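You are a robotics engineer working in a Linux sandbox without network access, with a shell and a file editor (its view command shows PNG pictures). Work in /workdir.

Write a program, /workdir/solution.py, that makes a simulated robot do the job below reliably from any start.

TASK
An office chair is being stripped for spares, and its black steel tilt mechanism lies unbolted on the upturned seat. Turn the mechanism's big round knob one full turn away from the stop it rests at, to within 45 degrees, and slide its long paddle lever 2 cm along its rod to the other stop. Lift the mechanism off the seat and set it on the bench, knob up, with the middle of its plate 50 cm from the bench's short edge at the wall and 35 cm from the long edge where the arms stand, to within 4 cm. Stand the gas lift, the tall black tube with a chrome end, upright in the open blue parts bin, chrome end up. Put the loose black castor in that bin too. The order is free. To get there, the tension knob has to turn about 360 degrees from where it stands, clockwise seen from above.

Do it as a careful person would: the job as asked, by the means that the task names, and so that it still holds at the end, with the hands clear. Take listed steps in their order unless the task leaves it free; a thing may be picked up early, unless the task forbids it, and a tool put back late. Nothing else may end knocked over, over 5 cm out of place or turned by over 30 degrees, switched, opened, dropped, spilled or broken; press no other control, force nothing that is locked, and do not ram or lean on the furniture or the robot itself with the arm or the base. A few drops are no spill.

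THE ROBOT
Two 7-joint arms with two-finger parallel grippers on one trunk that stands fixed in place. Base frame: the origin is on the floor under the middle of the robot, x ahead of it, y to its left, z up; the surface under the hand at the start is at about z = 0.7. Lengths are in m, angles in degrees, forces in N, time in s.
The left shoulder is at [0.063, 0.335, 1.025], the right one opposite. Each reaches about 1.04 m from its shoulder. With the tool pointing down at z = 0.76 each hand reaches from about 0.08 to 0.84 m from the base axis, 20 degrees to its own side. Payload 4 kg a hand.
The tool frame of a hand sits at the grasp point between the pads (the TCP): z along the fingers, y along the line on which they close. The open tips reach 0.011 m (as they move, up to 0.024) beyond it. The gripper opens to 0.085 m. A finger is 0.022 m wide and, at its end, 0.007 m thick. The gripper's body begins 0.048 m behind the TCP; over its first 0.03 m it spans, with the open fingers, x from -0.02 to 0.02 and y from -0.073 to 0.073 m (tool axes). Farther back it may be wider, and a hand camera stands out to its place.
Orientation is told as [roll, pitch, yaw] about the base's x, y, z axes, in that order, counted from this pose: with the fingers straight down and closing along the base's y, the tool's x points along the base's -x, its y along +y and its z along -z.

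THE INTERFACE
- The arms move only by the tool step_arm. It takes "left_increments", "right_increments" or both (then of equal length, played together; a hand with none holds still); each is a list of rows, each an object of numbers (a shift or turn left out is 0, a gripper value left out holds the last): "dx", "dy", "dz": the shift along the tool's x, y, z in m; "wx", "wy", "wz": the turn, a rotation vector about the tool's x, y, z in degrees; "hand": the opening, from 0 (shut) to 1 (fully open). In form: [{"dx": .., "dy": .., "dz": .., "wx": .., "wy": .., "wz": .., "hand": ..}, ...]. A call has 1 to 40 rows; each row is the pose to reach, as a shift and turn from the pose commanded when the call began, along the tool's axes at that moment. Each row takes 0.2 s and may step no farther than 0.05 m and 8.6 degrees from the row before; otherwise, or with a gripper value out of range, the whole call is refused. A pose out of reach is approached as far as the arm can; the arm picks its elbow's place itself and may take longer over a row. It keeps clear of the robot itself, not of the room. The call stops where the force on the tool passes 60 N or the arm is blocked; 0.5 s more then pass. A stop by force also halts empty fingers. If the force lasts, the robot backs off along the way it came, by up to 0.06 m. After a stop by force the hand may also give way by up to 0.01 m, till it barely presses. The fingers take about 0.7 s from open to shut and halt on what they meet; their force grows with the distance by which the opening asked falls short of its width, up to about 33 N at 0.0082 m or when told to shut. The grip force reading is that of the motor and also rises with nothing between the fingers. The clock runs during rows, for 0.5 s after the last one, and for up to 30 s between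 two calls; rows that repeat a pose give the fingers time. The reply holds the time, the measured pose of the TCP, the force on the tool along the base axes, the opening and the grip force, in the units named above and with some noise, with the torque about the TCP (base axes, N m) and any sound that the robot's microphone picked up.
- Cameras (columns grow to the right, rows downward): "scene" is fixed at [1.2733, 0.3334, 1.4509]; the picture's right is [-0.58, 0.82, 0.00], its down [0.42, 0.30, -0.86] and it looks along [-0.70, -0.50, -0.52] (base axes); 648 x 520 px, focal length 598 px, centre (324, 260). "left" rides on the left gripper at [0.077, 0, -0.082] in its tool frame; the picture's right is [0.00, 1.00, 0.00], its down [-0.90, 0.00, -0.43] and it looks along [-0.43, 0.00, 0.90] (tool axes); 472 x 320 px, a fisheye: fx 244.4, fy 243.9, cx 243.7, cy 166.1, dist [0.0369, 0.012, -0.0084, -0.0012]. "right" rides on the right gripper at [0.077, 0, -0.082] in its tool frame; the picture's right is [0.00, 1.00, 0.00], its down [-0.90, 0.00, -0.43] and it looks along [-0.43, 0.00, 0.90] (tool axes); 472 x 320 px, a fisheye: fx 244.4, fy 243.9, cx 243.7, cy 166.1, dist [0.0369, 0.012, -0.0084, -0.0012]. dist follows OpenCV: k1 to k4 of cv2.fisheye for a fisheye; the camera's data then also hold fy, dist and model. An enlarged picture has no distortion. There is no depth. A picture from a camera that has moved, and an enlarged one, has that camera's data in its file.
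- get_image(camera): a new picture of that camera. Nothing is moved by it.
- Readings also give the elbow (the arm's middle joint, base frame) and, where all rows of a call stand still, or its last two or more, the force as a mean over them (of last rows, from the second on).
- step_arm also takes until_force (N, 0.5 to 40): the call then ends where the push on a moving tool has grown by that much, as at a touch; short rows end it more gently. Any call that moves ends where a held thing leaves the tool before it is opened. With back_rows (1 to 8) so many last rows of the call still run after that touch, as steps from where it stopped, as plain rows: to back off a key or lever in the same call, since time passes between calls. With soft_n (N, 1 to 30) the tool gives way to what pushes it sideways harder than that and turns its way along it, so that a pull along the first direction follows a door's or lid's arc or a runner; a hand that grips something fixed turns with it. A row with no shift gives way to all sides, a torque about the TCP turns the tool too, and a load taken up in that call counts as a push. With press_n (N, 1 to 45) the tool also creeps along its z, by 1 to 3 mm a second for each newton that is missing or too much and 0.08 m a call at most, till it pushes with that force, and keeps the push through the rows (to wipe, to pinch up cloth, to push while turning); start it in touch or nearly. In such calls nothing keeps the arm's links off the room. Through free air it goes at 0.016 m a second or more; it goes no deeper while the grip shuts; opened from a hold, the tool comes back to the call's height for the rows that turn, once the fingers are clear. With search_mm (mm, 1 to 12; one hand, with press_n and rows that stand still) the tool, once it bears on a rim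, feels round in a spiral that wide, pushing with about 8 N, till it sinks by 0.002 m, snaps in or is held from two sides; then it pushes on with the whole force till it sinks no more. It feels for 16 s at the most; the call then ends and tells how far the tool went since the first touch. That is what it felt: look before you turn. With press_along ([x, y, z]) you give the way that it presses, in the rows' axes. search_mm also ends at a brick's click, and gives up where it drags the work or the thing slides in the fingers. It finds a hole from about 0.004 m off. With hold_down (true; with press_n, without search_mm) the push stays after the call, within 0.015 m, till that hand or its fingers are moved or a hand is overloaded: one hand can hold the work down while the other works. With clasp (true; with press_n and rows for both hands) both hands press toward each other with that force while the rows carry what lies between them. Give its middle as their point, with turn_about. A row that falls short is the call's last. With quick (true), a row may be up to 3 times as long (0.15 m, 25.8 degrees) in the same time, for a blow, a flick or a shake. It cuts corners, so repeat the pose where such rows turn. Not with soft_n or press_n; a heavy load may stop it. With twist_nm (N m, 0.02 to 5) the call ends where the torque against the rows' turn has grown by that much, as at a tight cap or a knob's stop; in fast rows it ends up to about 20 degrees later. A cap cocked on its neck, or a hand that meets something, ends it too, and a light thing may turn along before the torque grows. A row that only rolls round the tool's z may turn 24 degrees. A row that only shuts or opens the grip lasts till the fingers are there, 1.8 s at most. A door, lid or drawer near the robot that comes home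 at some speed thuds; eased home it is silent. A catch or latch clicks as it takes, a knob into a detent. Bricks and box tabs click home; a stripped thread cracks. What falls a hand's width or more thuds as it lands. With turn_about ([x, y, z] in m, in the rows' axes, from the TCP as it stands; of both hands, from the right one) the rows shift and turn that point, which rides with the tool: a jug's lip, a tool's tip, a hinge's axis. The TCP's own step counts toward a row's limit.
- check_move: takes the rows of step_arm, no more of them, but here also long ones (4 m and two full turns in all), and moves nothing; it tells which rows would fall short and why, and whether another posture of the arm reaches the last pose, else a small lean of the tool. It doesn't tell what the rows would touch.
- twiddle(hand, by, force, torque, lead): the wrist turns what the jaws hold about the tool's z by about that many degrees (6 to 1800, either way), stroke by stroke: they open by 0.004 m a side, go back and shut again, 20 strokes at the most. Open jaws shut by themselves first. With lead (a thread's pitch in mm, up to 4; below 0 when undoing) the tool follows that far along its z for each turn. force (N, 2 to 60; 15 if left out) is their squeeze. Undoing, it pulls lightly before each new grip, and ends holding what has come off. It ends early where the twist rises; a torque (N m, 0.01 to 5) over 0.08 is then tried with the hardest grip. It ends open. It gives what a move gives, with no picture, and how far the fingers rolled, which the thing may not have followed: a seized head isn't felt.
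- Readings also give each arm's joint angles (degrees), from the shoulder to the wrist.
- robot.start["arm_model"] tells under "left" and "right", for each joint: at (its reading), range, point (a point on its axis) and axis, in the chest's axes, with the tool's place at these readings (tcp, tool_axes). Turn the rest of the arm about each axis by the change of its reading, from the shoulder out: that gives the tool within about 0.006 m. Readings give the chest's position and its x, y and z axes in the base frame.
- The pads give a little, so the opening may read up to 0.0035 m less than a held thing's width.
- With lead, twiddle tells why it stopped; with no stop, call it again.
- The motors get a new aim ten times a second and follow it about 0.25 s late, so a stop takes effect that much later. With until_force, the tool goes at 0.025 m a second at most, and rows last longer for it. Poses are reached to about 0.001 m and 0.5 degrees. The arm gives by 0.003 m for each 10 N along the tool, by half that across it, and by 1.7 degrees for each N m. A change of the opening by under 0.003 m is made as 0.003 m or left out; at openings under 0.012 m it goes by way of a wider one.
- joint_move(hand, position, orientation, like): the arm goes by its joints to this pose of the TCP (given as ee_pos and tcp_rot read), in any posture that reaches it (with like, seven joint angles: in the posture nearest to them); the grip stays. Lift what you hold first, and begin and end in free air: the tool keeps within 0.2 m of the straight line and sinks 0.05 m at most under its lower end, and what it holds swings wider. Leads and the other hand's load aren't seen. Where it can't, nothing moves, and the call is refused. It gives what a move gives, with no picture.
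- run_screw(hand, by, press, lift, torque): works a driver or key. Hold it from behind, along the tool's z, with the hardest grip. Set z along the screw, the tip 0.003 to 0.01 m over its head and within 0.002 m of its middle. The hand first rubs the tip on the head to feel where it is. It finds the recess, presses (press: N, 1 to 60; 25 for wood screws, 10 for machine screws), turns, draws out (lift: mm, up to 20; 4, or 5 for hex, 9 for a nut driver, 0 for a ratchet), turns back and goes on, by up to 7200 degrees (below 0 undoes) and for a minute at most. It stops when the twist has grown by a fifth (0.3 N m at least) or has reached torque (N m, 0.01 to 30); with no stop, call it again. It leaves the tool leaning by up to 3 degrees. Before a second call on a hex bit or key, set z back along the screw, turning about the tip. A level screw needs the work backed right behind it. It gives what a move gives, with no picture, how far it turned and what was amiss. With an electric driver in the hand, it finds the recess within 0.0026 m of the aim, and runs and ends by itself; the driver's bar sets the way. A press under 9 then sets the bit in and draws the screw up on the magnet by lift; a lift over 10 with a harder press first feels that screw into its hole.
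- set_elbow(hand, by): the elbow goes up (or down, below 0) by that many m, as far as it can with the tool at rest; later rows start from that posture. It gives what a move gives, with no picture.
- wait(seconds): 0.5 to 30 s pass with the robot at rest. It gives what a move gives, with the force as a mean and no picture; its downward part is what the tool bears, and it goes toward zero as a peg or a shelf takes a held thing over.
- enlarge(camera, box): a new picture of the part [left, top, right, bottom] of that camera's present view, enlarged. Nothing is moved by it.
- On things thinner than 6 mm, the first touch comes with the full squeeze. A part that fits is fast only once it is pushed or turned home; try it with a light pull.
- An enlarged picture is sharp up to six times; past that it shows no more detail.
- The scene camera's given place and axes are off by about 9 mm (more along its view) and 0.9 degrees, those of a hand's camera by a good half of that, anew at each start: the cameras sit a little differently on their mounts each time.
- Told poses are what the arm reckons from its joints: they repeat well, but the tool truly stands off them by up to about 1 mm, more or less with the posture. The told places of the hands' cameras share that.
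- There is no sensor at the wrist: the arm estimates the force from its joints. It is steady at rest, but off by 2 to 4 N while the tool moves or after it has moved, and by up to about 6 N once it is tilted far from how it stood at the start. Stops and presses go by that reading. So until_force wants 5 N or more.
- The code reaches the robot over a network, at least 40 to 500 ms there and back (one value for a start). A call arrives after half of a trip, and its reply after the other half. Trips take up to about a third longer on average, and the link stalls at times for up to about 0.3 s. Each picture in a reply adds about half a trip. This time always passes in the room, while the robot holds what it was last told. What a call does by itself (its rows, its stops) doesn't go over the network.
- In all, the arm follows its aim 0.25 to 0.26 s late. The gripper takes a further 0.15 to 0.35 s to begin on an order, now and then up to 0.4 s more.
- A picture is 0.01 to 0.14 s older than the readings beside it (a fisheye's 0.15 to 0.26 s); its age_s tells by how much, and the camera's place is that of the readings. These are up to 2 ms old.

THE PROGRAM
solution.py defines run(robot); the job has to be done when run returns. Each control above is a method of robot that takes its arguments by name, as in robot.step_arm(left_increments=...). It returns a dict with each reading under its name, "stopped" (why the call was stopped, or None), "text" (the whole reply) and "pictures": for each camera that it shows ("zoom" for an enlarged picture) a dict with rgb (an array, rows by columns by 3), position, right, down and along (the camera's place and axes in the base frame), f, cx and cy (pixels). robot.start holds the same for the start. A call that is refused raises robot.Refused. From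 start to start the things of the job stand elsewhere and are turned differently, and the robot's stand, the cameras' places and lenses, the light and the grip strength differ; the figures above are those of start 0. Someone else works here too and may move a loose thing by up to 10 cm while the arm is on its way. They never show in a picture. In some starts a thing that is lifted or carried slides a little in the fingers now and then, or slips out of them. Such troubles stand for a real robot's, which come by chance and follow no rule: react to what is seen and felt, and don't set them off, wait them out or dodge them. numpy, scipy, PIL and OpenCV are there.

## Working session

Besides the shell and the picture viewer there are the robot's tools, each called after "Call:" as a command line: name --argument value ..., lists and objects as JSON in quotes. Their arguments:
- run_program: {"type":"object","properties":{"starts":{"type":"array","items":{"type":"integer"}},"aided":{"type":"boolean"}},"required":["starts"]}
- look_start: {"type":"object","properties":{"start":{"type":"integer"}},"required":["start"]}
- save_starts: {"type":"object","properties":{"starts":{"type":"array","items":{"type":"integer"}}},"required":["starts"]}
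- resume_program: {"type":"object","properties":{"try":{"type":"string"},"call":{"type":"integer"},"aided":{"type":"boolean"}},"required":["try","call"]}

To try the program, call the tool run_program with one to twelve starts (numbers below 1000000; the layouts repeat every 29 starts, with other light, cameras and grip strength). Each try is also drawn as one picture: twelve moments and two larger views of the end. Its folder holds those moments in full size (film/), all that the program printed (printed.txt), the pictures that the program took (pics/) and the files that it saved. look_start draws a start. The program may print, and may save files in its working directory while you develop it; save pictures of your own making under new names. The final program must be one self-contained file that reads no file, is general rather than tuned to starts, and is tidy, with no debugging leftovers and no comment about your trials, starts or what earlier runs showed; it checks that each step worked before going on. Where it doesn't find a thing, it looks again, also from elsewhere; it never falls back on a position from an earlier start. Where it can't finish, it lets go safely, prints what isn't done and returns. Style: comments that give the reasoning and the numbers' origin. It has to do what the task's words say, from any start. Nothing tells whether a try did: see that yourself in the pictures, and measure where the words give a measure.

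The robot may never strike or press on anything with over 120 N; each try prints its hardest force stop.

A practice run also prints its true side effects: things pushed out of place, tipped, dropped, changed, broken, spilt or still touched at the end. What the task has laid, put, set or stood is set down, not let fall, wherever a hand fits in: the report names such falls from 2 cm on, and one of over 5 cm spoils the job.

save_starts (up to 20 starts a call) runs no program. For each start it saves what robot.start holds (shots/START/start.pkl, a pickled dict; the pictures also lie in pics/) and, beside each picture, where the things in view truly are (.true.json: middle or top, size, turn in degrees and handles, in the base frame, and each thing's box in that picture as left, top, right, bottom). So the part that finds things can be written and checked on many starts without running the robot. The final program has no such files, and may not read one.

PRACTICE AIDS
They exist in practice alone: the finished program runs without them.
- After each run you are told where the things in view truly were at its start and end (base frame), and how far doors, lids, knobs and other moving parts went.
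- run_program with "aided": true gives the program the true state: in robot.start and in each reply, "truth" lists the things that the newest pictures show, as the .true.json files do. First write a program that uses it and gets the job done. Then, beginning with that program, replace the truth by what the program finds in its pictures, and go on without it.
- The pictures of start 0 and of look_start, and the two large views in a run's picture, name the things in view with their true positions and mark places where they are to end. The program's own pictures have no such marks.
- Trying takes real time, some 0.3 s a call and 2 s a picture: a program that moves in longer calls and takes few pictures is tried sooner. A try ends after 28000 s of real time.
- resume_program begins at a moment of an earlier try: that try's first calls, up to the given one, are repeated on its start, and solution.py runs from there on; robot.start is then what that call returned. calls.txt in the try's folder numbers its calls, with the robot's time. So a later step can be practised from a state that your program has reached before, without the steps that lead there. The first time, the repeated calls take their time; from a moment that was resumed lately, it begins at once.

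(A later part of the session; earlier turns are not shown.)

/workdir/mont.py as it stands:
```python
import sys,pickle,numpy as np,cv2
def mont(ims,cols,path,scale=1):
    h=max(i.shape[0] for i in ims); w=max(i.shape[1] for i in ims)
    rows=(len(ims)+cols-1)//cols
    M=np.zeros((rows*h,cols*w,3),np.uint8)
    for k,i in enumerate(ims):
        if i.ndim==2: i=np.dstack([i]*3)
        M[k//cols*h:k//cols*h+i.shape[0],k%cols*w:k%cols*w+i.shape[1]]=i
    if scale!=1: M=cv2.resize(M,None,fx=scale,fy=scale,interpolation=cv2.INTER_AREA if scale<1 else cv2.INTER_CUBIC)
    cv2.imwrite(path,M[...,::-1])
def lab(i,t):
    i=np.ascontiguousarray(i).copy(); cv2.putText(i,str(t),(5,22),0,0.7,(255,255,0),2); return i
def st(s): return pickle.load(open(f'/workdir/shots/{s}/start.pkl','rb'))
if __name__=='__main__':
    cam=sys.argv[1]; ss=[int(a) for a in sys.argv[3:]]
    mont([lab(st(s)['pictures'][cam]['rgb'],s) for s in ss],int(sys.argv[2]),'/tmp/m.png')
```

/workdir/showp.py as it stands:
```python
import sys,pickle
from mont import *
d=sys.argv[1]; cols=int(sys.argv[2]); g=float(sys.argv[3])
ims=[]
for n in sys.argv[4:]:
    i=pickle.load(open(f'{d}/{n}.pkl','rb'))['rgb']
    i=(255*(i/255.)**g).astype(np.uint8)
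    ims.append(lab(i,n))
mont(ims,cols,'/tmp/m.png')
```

View /tmp/m1.png

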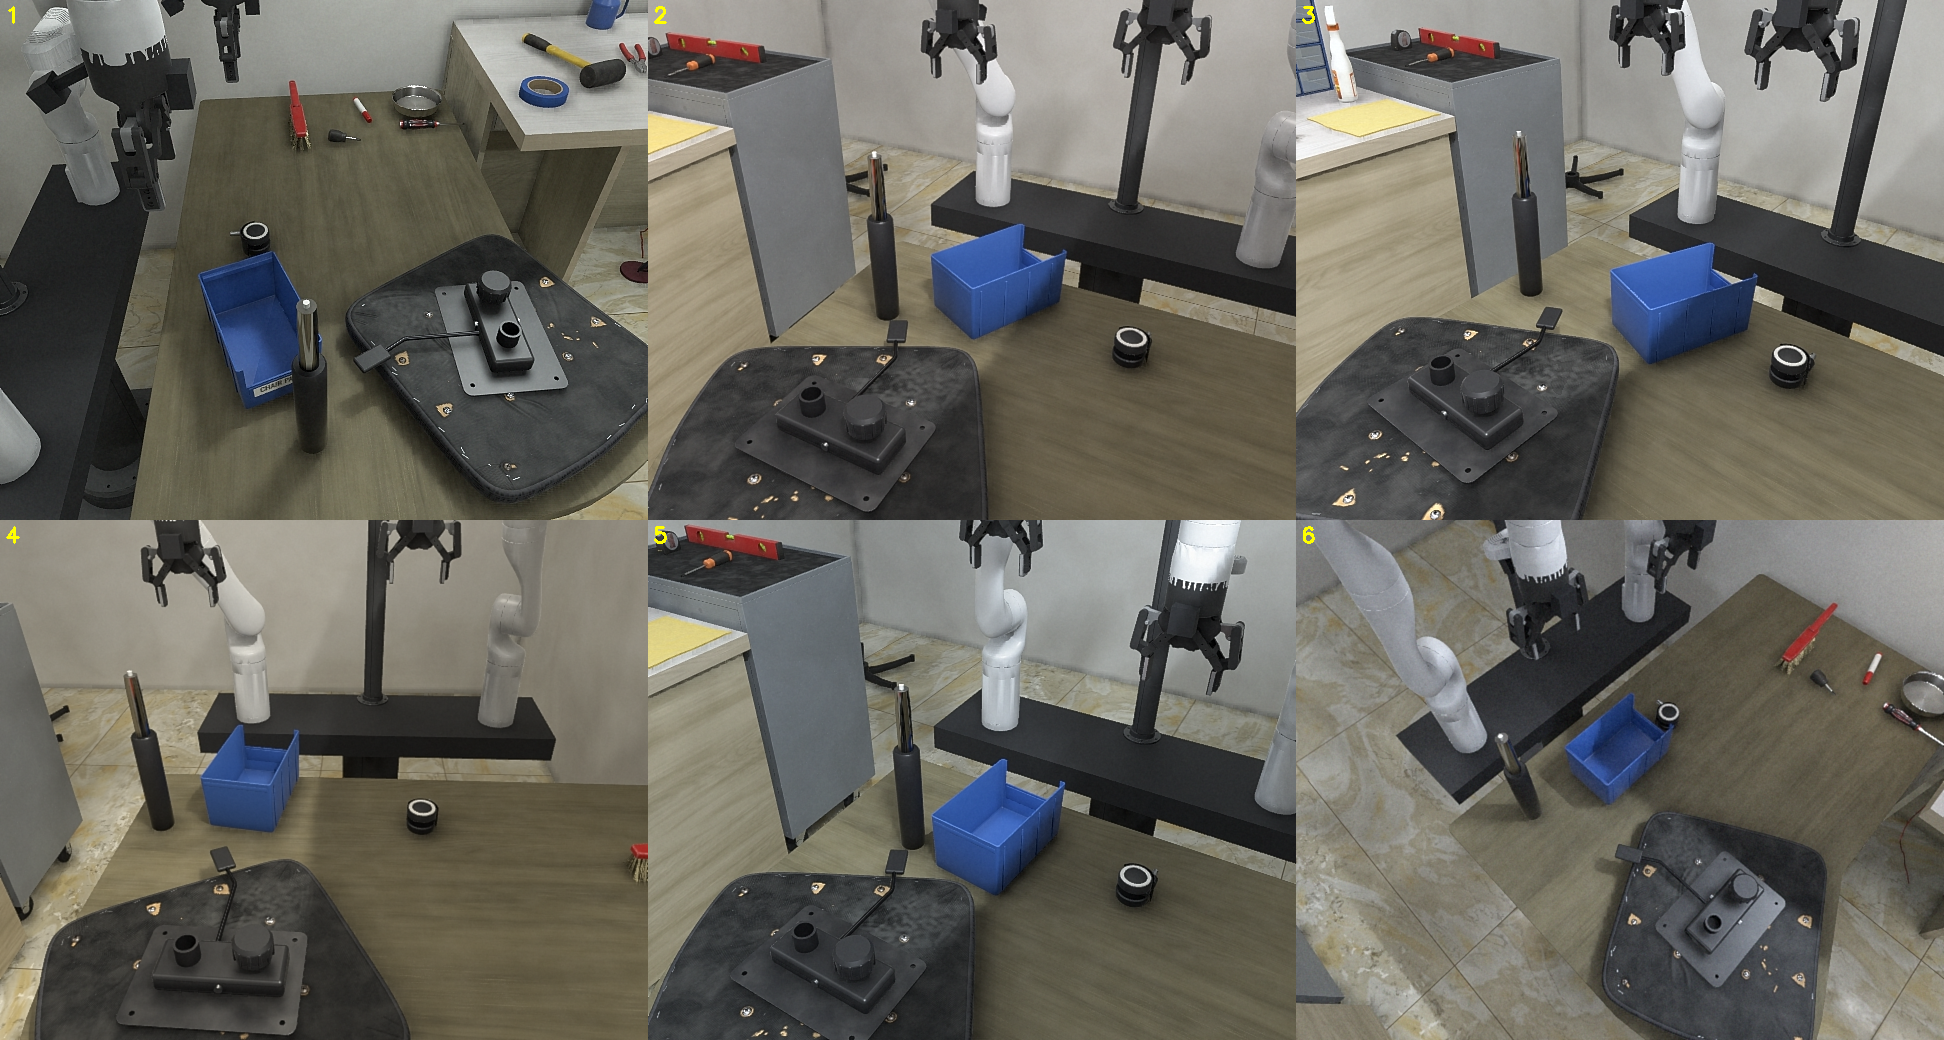

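```bash
cd /workdir; python3 - <<'E'
from mont import *
ims=[]
for s in (0,1,2,6,15,18):
    d=st(s); print(s,d['left_ee_pos'],d['left_tcp_rot'],d['right_ee_pos'],d['right_tcp_rot'],d['left_joint angles'],d['right_joint angles'])
    ims+=[lab(d['pictures']['left']['rgb'],f'{s}L'),lab(d['pictures']['right']['rgb'],f'{s}R')]
mont(ims,4,'/tmp/m1.png')
import numpy as np
print(np.array([st(s)['left_ee_pos']+st(s)['right_ee_pos'] for s in range(40)]).min(0),np.array([st(s)['left_ee_pos']+st(s)['right_ee_pos'] for s in range(40)]).max(0))
E
python3 showp.py runs/004_start0 4 0.7 m0 m1 m2 m3 l0 l1 l2 s1
```

```text
0 [0.3657, 0.0883, 1.1737] [0.0, 0.0, 0.0] [0.357, -0.2904, 1.2225] [0.1, -0.1, 0.0] [33.1, 11.0, -6.6, 70.8, 1.3, 98.2, 140.5] [109.7, -20.5, 69.5, 75.9, 20.5, 110.2, 146.0]
1 [0.4366, 0.1439, 1.1384] [0.0, 0.0, 0.0] [0.3812, -0.2569, 1.2015] [0.0, 0.0, 0.0] [5.4, 17.0, -30.1, 71.7, 8.5, 93.4, 146.0] [-40.8, 8.7, -64.1, 73.4, 8.0, 102.6, 158.7]
2 [0.3638, 0.0958, 1.1917] [0.0, 0.1, 0.0] [0.3782, -0.2622, 1.151] [0.0, -0.1, 0.0] [32.9, 10.6, -6.0, 68.0, 1.1, 101.6, 141.5] [120.6, -26.8, 73.0, 87.3, 26.0, 99.9, 135.4]
6 [0.3672, 0.0808, 1.186] [-0.1, 0.0, 0.0] [0.3253, -0.1888, 1.19] [0.0, 0.0, 0.0] [39.9, 11.9, 1.5, 67.4, -0.4, 100.8, 141.5] [26.6, -1.2, -1.1, 81.3, 0.0, 99.9, 152.2]
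15 [0.4397, 0.1343, 1.1087] [0.0, -0.1, 0.0] [0.421, -0.1846, 1.1393] [0.0, 0.0, 0.0] [4.8, 18.4, -32.5, 75.9, 9.8, 88.4, 143.8] [-3.2, 12.7, -32.9, 77.0, 6.9, 92.2, 151.2]
18 [0.36, 0.1099, 1.1739] [0.0, 0.0, 0.0] [0.4213, -0.1841, 1.109] [0.0, -0.1, 0.0] [34.7, 8.3, -1.7, 73.9, 0.2, 97.8, 143.6] [-17.9, 17.1, -54.6, 82.0, 14.0, 87.9, 144.0]
[ 0.3533  0.0262  1.1077  0.2996 -0.3544  1.1083] [ 0.5411  0.1534  1.2027  0.4322 -0.1575  1.2357]
```

View /tmp/m1.png

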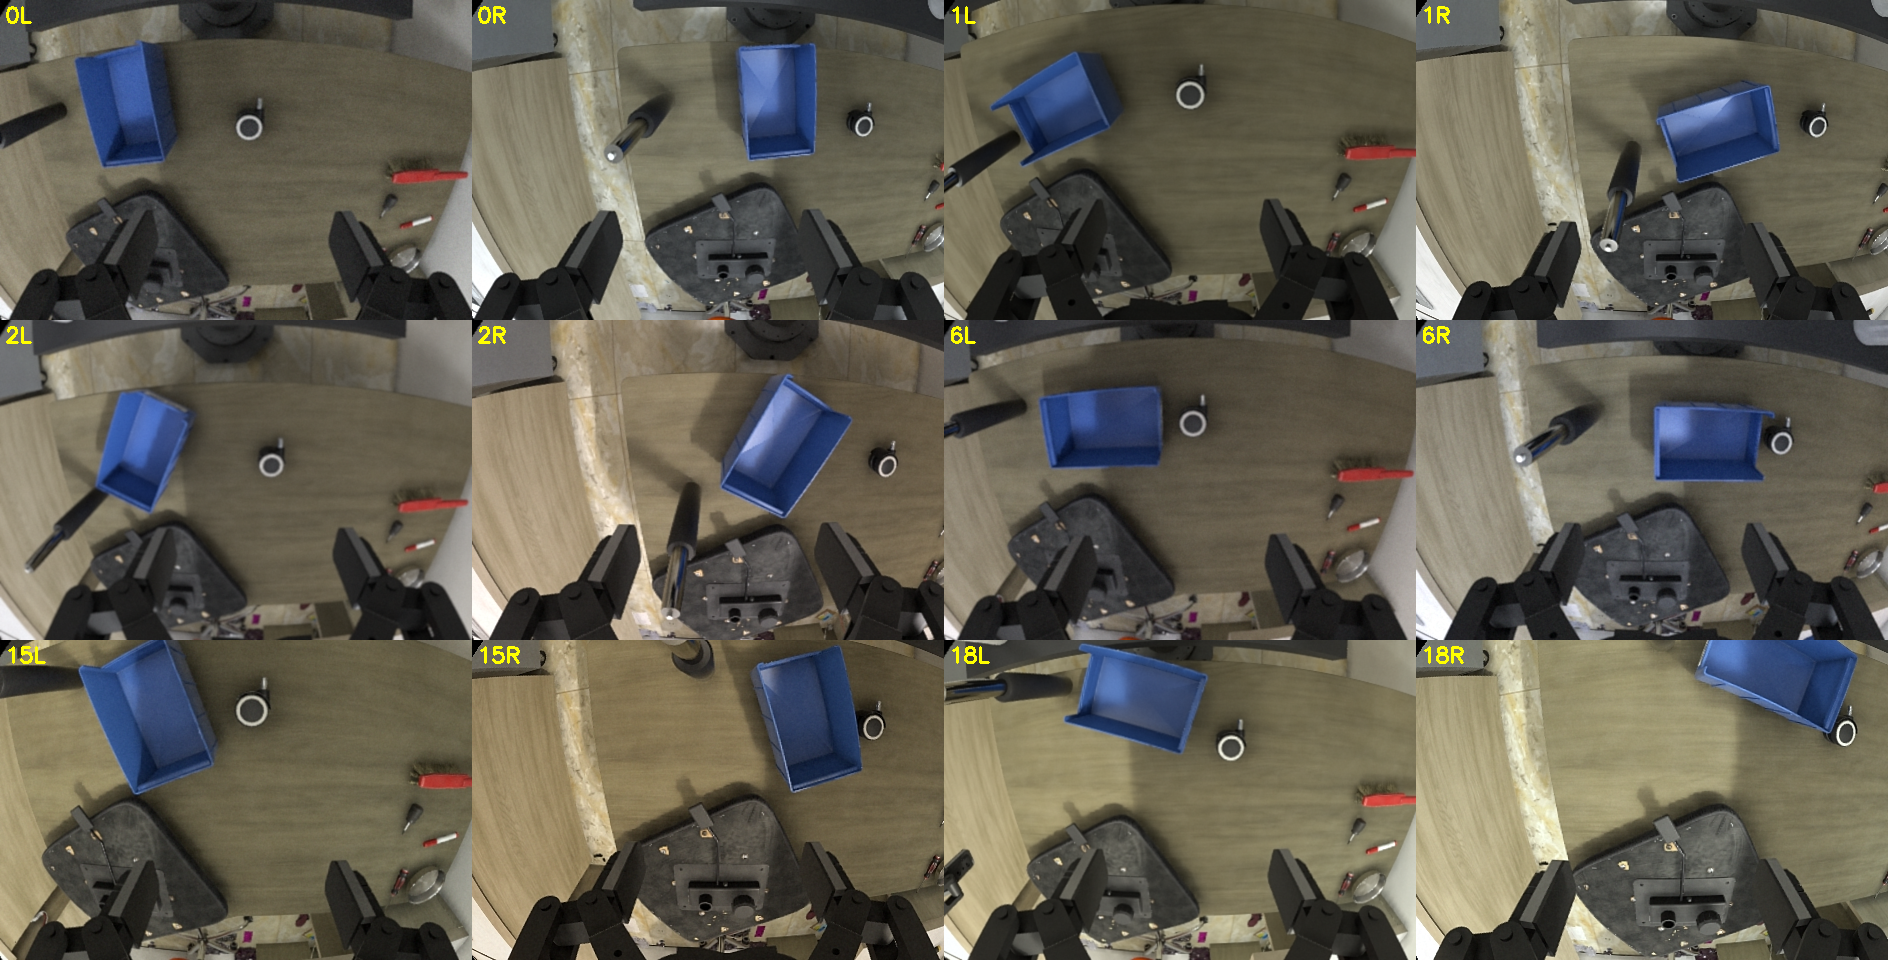

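View /tmp/m.png

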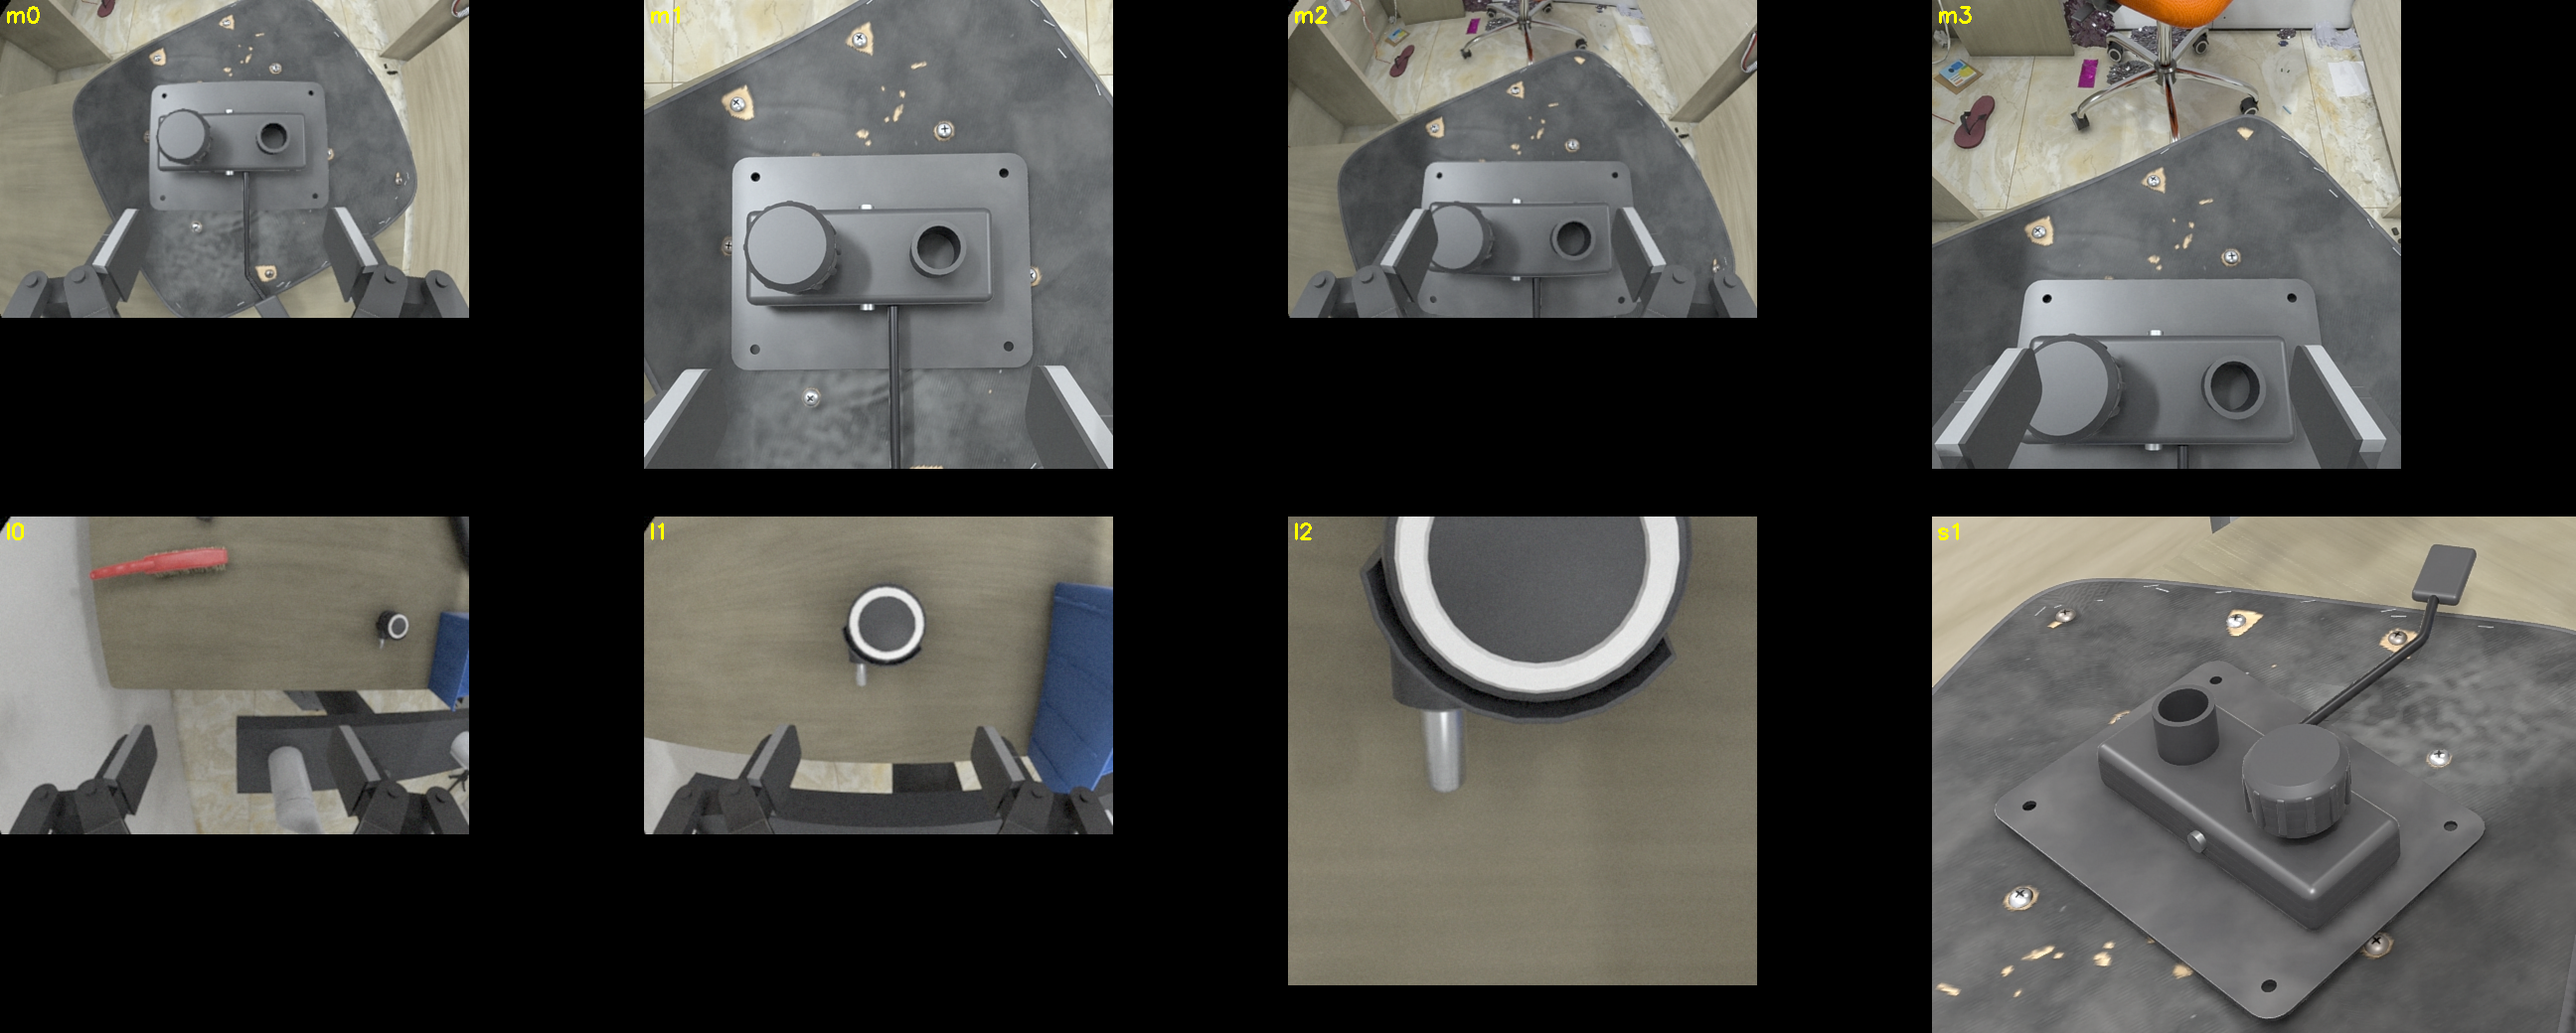

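```bash
cd /workdir; python3 - <<'E'
from mont import st
import numpy as np
d=st(0)
print(d.keys()); print(d['arm_model']['right']['range'], d['arm_model']['left']['range'])
print(d['pictures']['left'].keys())
E
cat runs/008_start2/printed.txt | cut -c1-230 | head -40; cat runs/005_start0/calls.txt | head -30
```

```text
dict_keys(['stopped', 'text', 't', 'left_ee_pos', 'left_tcp_rot', 'left_contact_force', 'left_wrist_torque', 'left_grip_width', 'left_grasp_force', 'left_joint angles', 'left_elbow', 'right_ee_pos', 'right_tcp_rot', 'right_contact_force', 'right_wrist_torque', 'right_grip_width', 'right_grasp_force', 'right_joint angles', 'right_elbow', 'chest position', 'chest axes', 'pictures', 'arm_model'])
[[-175.0, 175.0], [-126.0, 126.0], [-175.0, 175.0], [2.0, 145.0], [-175.0, 175.0], [-117.0, 117.0], [-175.0, 175.0]] [[-175.0, 175.0], [-126.0, 126.0], [-175.0, 175.0], [2.0, 145.0], [-175.0, 175.0], [-117.0, 117.0], [-175.0, 175.0]]
dict_keys(['position', 'right', 'down', 'along', 'f', 'cx', 'cy', 'fy', 'dist', 'model', 'age_s', 'rgb'])
   want [-37.   7.  -0.  80.   0.  93.  -3.]
jm 8.0 l [0.3495, 0.5502, 1.1496] [0.0, -0.1, -139.8] F [0.6, 0.8, -0.1] T [-0.13, -0.05, -0.08] w 0.0852 0.1 q [-34, 7, 4, 80, 0, 93, -2] 
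   want [ 74.  15.  65.  86.  -5.  43. -13.]
jm 16.4 r [0.62, -0.1773, 1.2003] [0.2, 44.9, -179.5] F [-1.0, -1.0, 1.3] T [-0.13, 0.21, -0.02] w 0.0852 0.1 q [75, 12, 65, 87, -1, 44, -14] 
   want [  56.   70.   66.   67. -142.  -14.   78.]
jm 24.0 r [0.8753, -0.1071, 1.0476] [0.0, 80.0, 162.9] F [0.7, -1.7, -0.2] T [0.01, 0.2, 0.16] w 0.0852 0.1 q [57, 67, 64, 69, -135, -15, 73] 
   want [ 58. 101.  96.  66. 109. -18. 148.]
jm 37.1 r [0.8758, -0.1069, 0.8678] [0.1, 75.0, 163.0] F [0.4, -0.4, -0.4] T [0.02, 0.11, -0.09] w 0.0852 0.0 q [60, 99, 95, 68, 111, -19, 148] 
move 39.1 r [0.9222, -0.1211, 0.8248] [0.2, 75.0, 163.1] F [-0.3, -0.8, 1.8] T [-0.05, 0.21, 0.01] w 0.0852 0.0 q [51, 105, 102, 55, 114, -22, 134] 
[0.3219, -0.022, 0.9071]
grip 41.9 r [0.922, -0.1202, 0.8249] [-0.1, 75.0, 162.8] F [-0.7, -0.3, 4.2] T [-0.06, 0.34, 0.14] w 0.0572 39.1 q [51, 105, 102, 55, 114, -22, 134] 
      gripped [('anism', [0.924, -0.177, 0.792], -90.0, 1), (' knob', [0.924, -0.122, 0.823], 0.4), ('lever', [0.726, -0.212, 0.776], 0.0)]
wait 43.6 r [0.9221, -0.1202, 0.8249] [-0.1, 75.0, 162.9] F [-0.4, 0.2, 4.7] T [-0.07, 0.34, 0.17] w 0.0572 39.1 q [51, 105, 102, 55, 114, -22, 134] 
move 45.4 r [0.9203, -0.1249, 0.8274] [-1.5, 74.2, 161.4] F [-0.3, -1.6, -12.8] T [0.78, 0.06, 0.11] w 0.0572 38.5 q [52, 104, 100, 56, 113, -21, 138] 
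wait 47.1 r [0.9206, -0.1244, 0.8286] [-1.4, 74.3, 161.5] F [-1.5, -1.8, -14.3] T [0.57, -0.12, 0.08] w 0.0572 38.4 q [52, 104, 100, 56, 113, -21, 137] 
      0.02 [('anism', [0.922, -0.18, 0.795], -90.0, 1), (' knob', [0.922, -0.126, 0.826], 0.6), ('lever', [0.723, -0.215, 0.782], 0.0)]
   j2 36.438824303579345
move 49.2 r [0.9188, -0.125, 0.8389] [4.8, 74.1, 167.4] F [0.2, 1.1, -13.3] T [0.45, -0.17, -0.31] w 0.0572 38.5 q [52, 103, 101, 57, 112, -22, 140] 
wait 50.9 r [0.9187, -0.1259, 0.8392] [6.9, 74.0, 169.8] F [-0.4, -0.1, -14.2] T [0.47, -0.02, -0.08] w 0.0572 38.6 q [52, 103, 100, 57, 112, -22, 142] 
      0.04 [('anism', [0.919, -0.183, 0.807], -90.0, 2), (' knob', [0.92, -0.127, 0.837], 0.6), ('lever', [0.72, -0.219, 0.801], 0.0)]
   j2 36.268438749814514
move 54.1 r [0.9161, -0.1303, 0.8517] [13.6, 72.5, 176.1] F [0.9, -0.4, -14.2] T [0.68, 0.0, -0.1] w 0.0568 37.2 q [52, 100, 97, 58, 113, -22, 147] stopped in row 10 (right hand): the arm was blocked; the commanded pose is now the
wait 55.7 r [0.9161, -0.1306, 0.8519] [13.8, 72.6, 176.4] F [1.8, -0.7, -12.0] T [0.7, 0.36, -0.07] w 0.0568 37.6 q [52, 100, 97, 58, 113, -22, 147] 
      0.08 [('anism', [0.916, -0.185, 0.815], -90.0, 2), (' knob', [0.918, -0.131, 0.847], 0.8), ('lever', [0.717, -0.22, 0.809], -0.0)]
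   j2 36.05151632400408
   want [ 57.  94.  90.  58. 131. -18. 134.]
jm 58.1 r [0.8944, -0.056, 0.9036] [0.6, 74.7, 166.5] F [0.1, -0.7, -12.4] T [0.53, 0.05, -0.17] w 0.0568 38.6 q [58, 92, 89, 59, 133, -19, 134] 
      1 [('anism', [0.899, -0.108, 0.864], -87.0, 5), (' knob', [0.896, -0.056, 0.899], 0.8), ('lever', [0.702, -0.152, 0.846], 0.0)]
   j2 35.98370717523549
   want [ 62.  90.  81.  59. 156. -16. 116.]
jm 60.9 r [0.8619, 0.0057, 0.9044] [0.5, 74.6, 169.8] F [-1.4, 0.8, -14.5] T [0.44, -0.07, -0.17] w 0.0568 38.1 q [64, 88, 81, 60, 154, -16, 120] 
      2 [('anism', [0.87, -0.046, 0.864], -84.0, 5), (' knob', [0.864, 0.006, 0.9], 0.8), ('lever', [0.676, -0.102, 0.847], 0.0)]
   j2 35.552488619121945
   want [  67.   86.   72.   60. -176.  -16.   94.]
Traceback (most recent call last):
  File "solution.py", line 95, in run
1 8.0 s joint_move
2 10.3 s step_arm
3 10.4 s get_image
4 12.8 s step_arm
5 12.8 s get_image
6 12.9 s enlarge
7 14.8 s step_arm
8 16.4 s wait
9 17.6 s step_arm
10 19.2 s wait
11 20.8 s step_arm
12 22.3 s wait
13 24.9 s step_arm
14 26.5 s wait
15 30.6 s step_arm
16 32.1 s wait
17 32.2 s get_image
18 32.3 s enlarge
19 42.9 s wait
20 44.0 s step_arm
21 45.6 s step_arm
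22 46.7 s step_arm
23 48.7 s step_arm
24 51.8 s step_arm
25 51.9 s get_image
26 52.0 s enlarge
27 53.4 s step_arm
28 54.9 s wait
29 56.1 s step_arm
30 57.7 s wait
```

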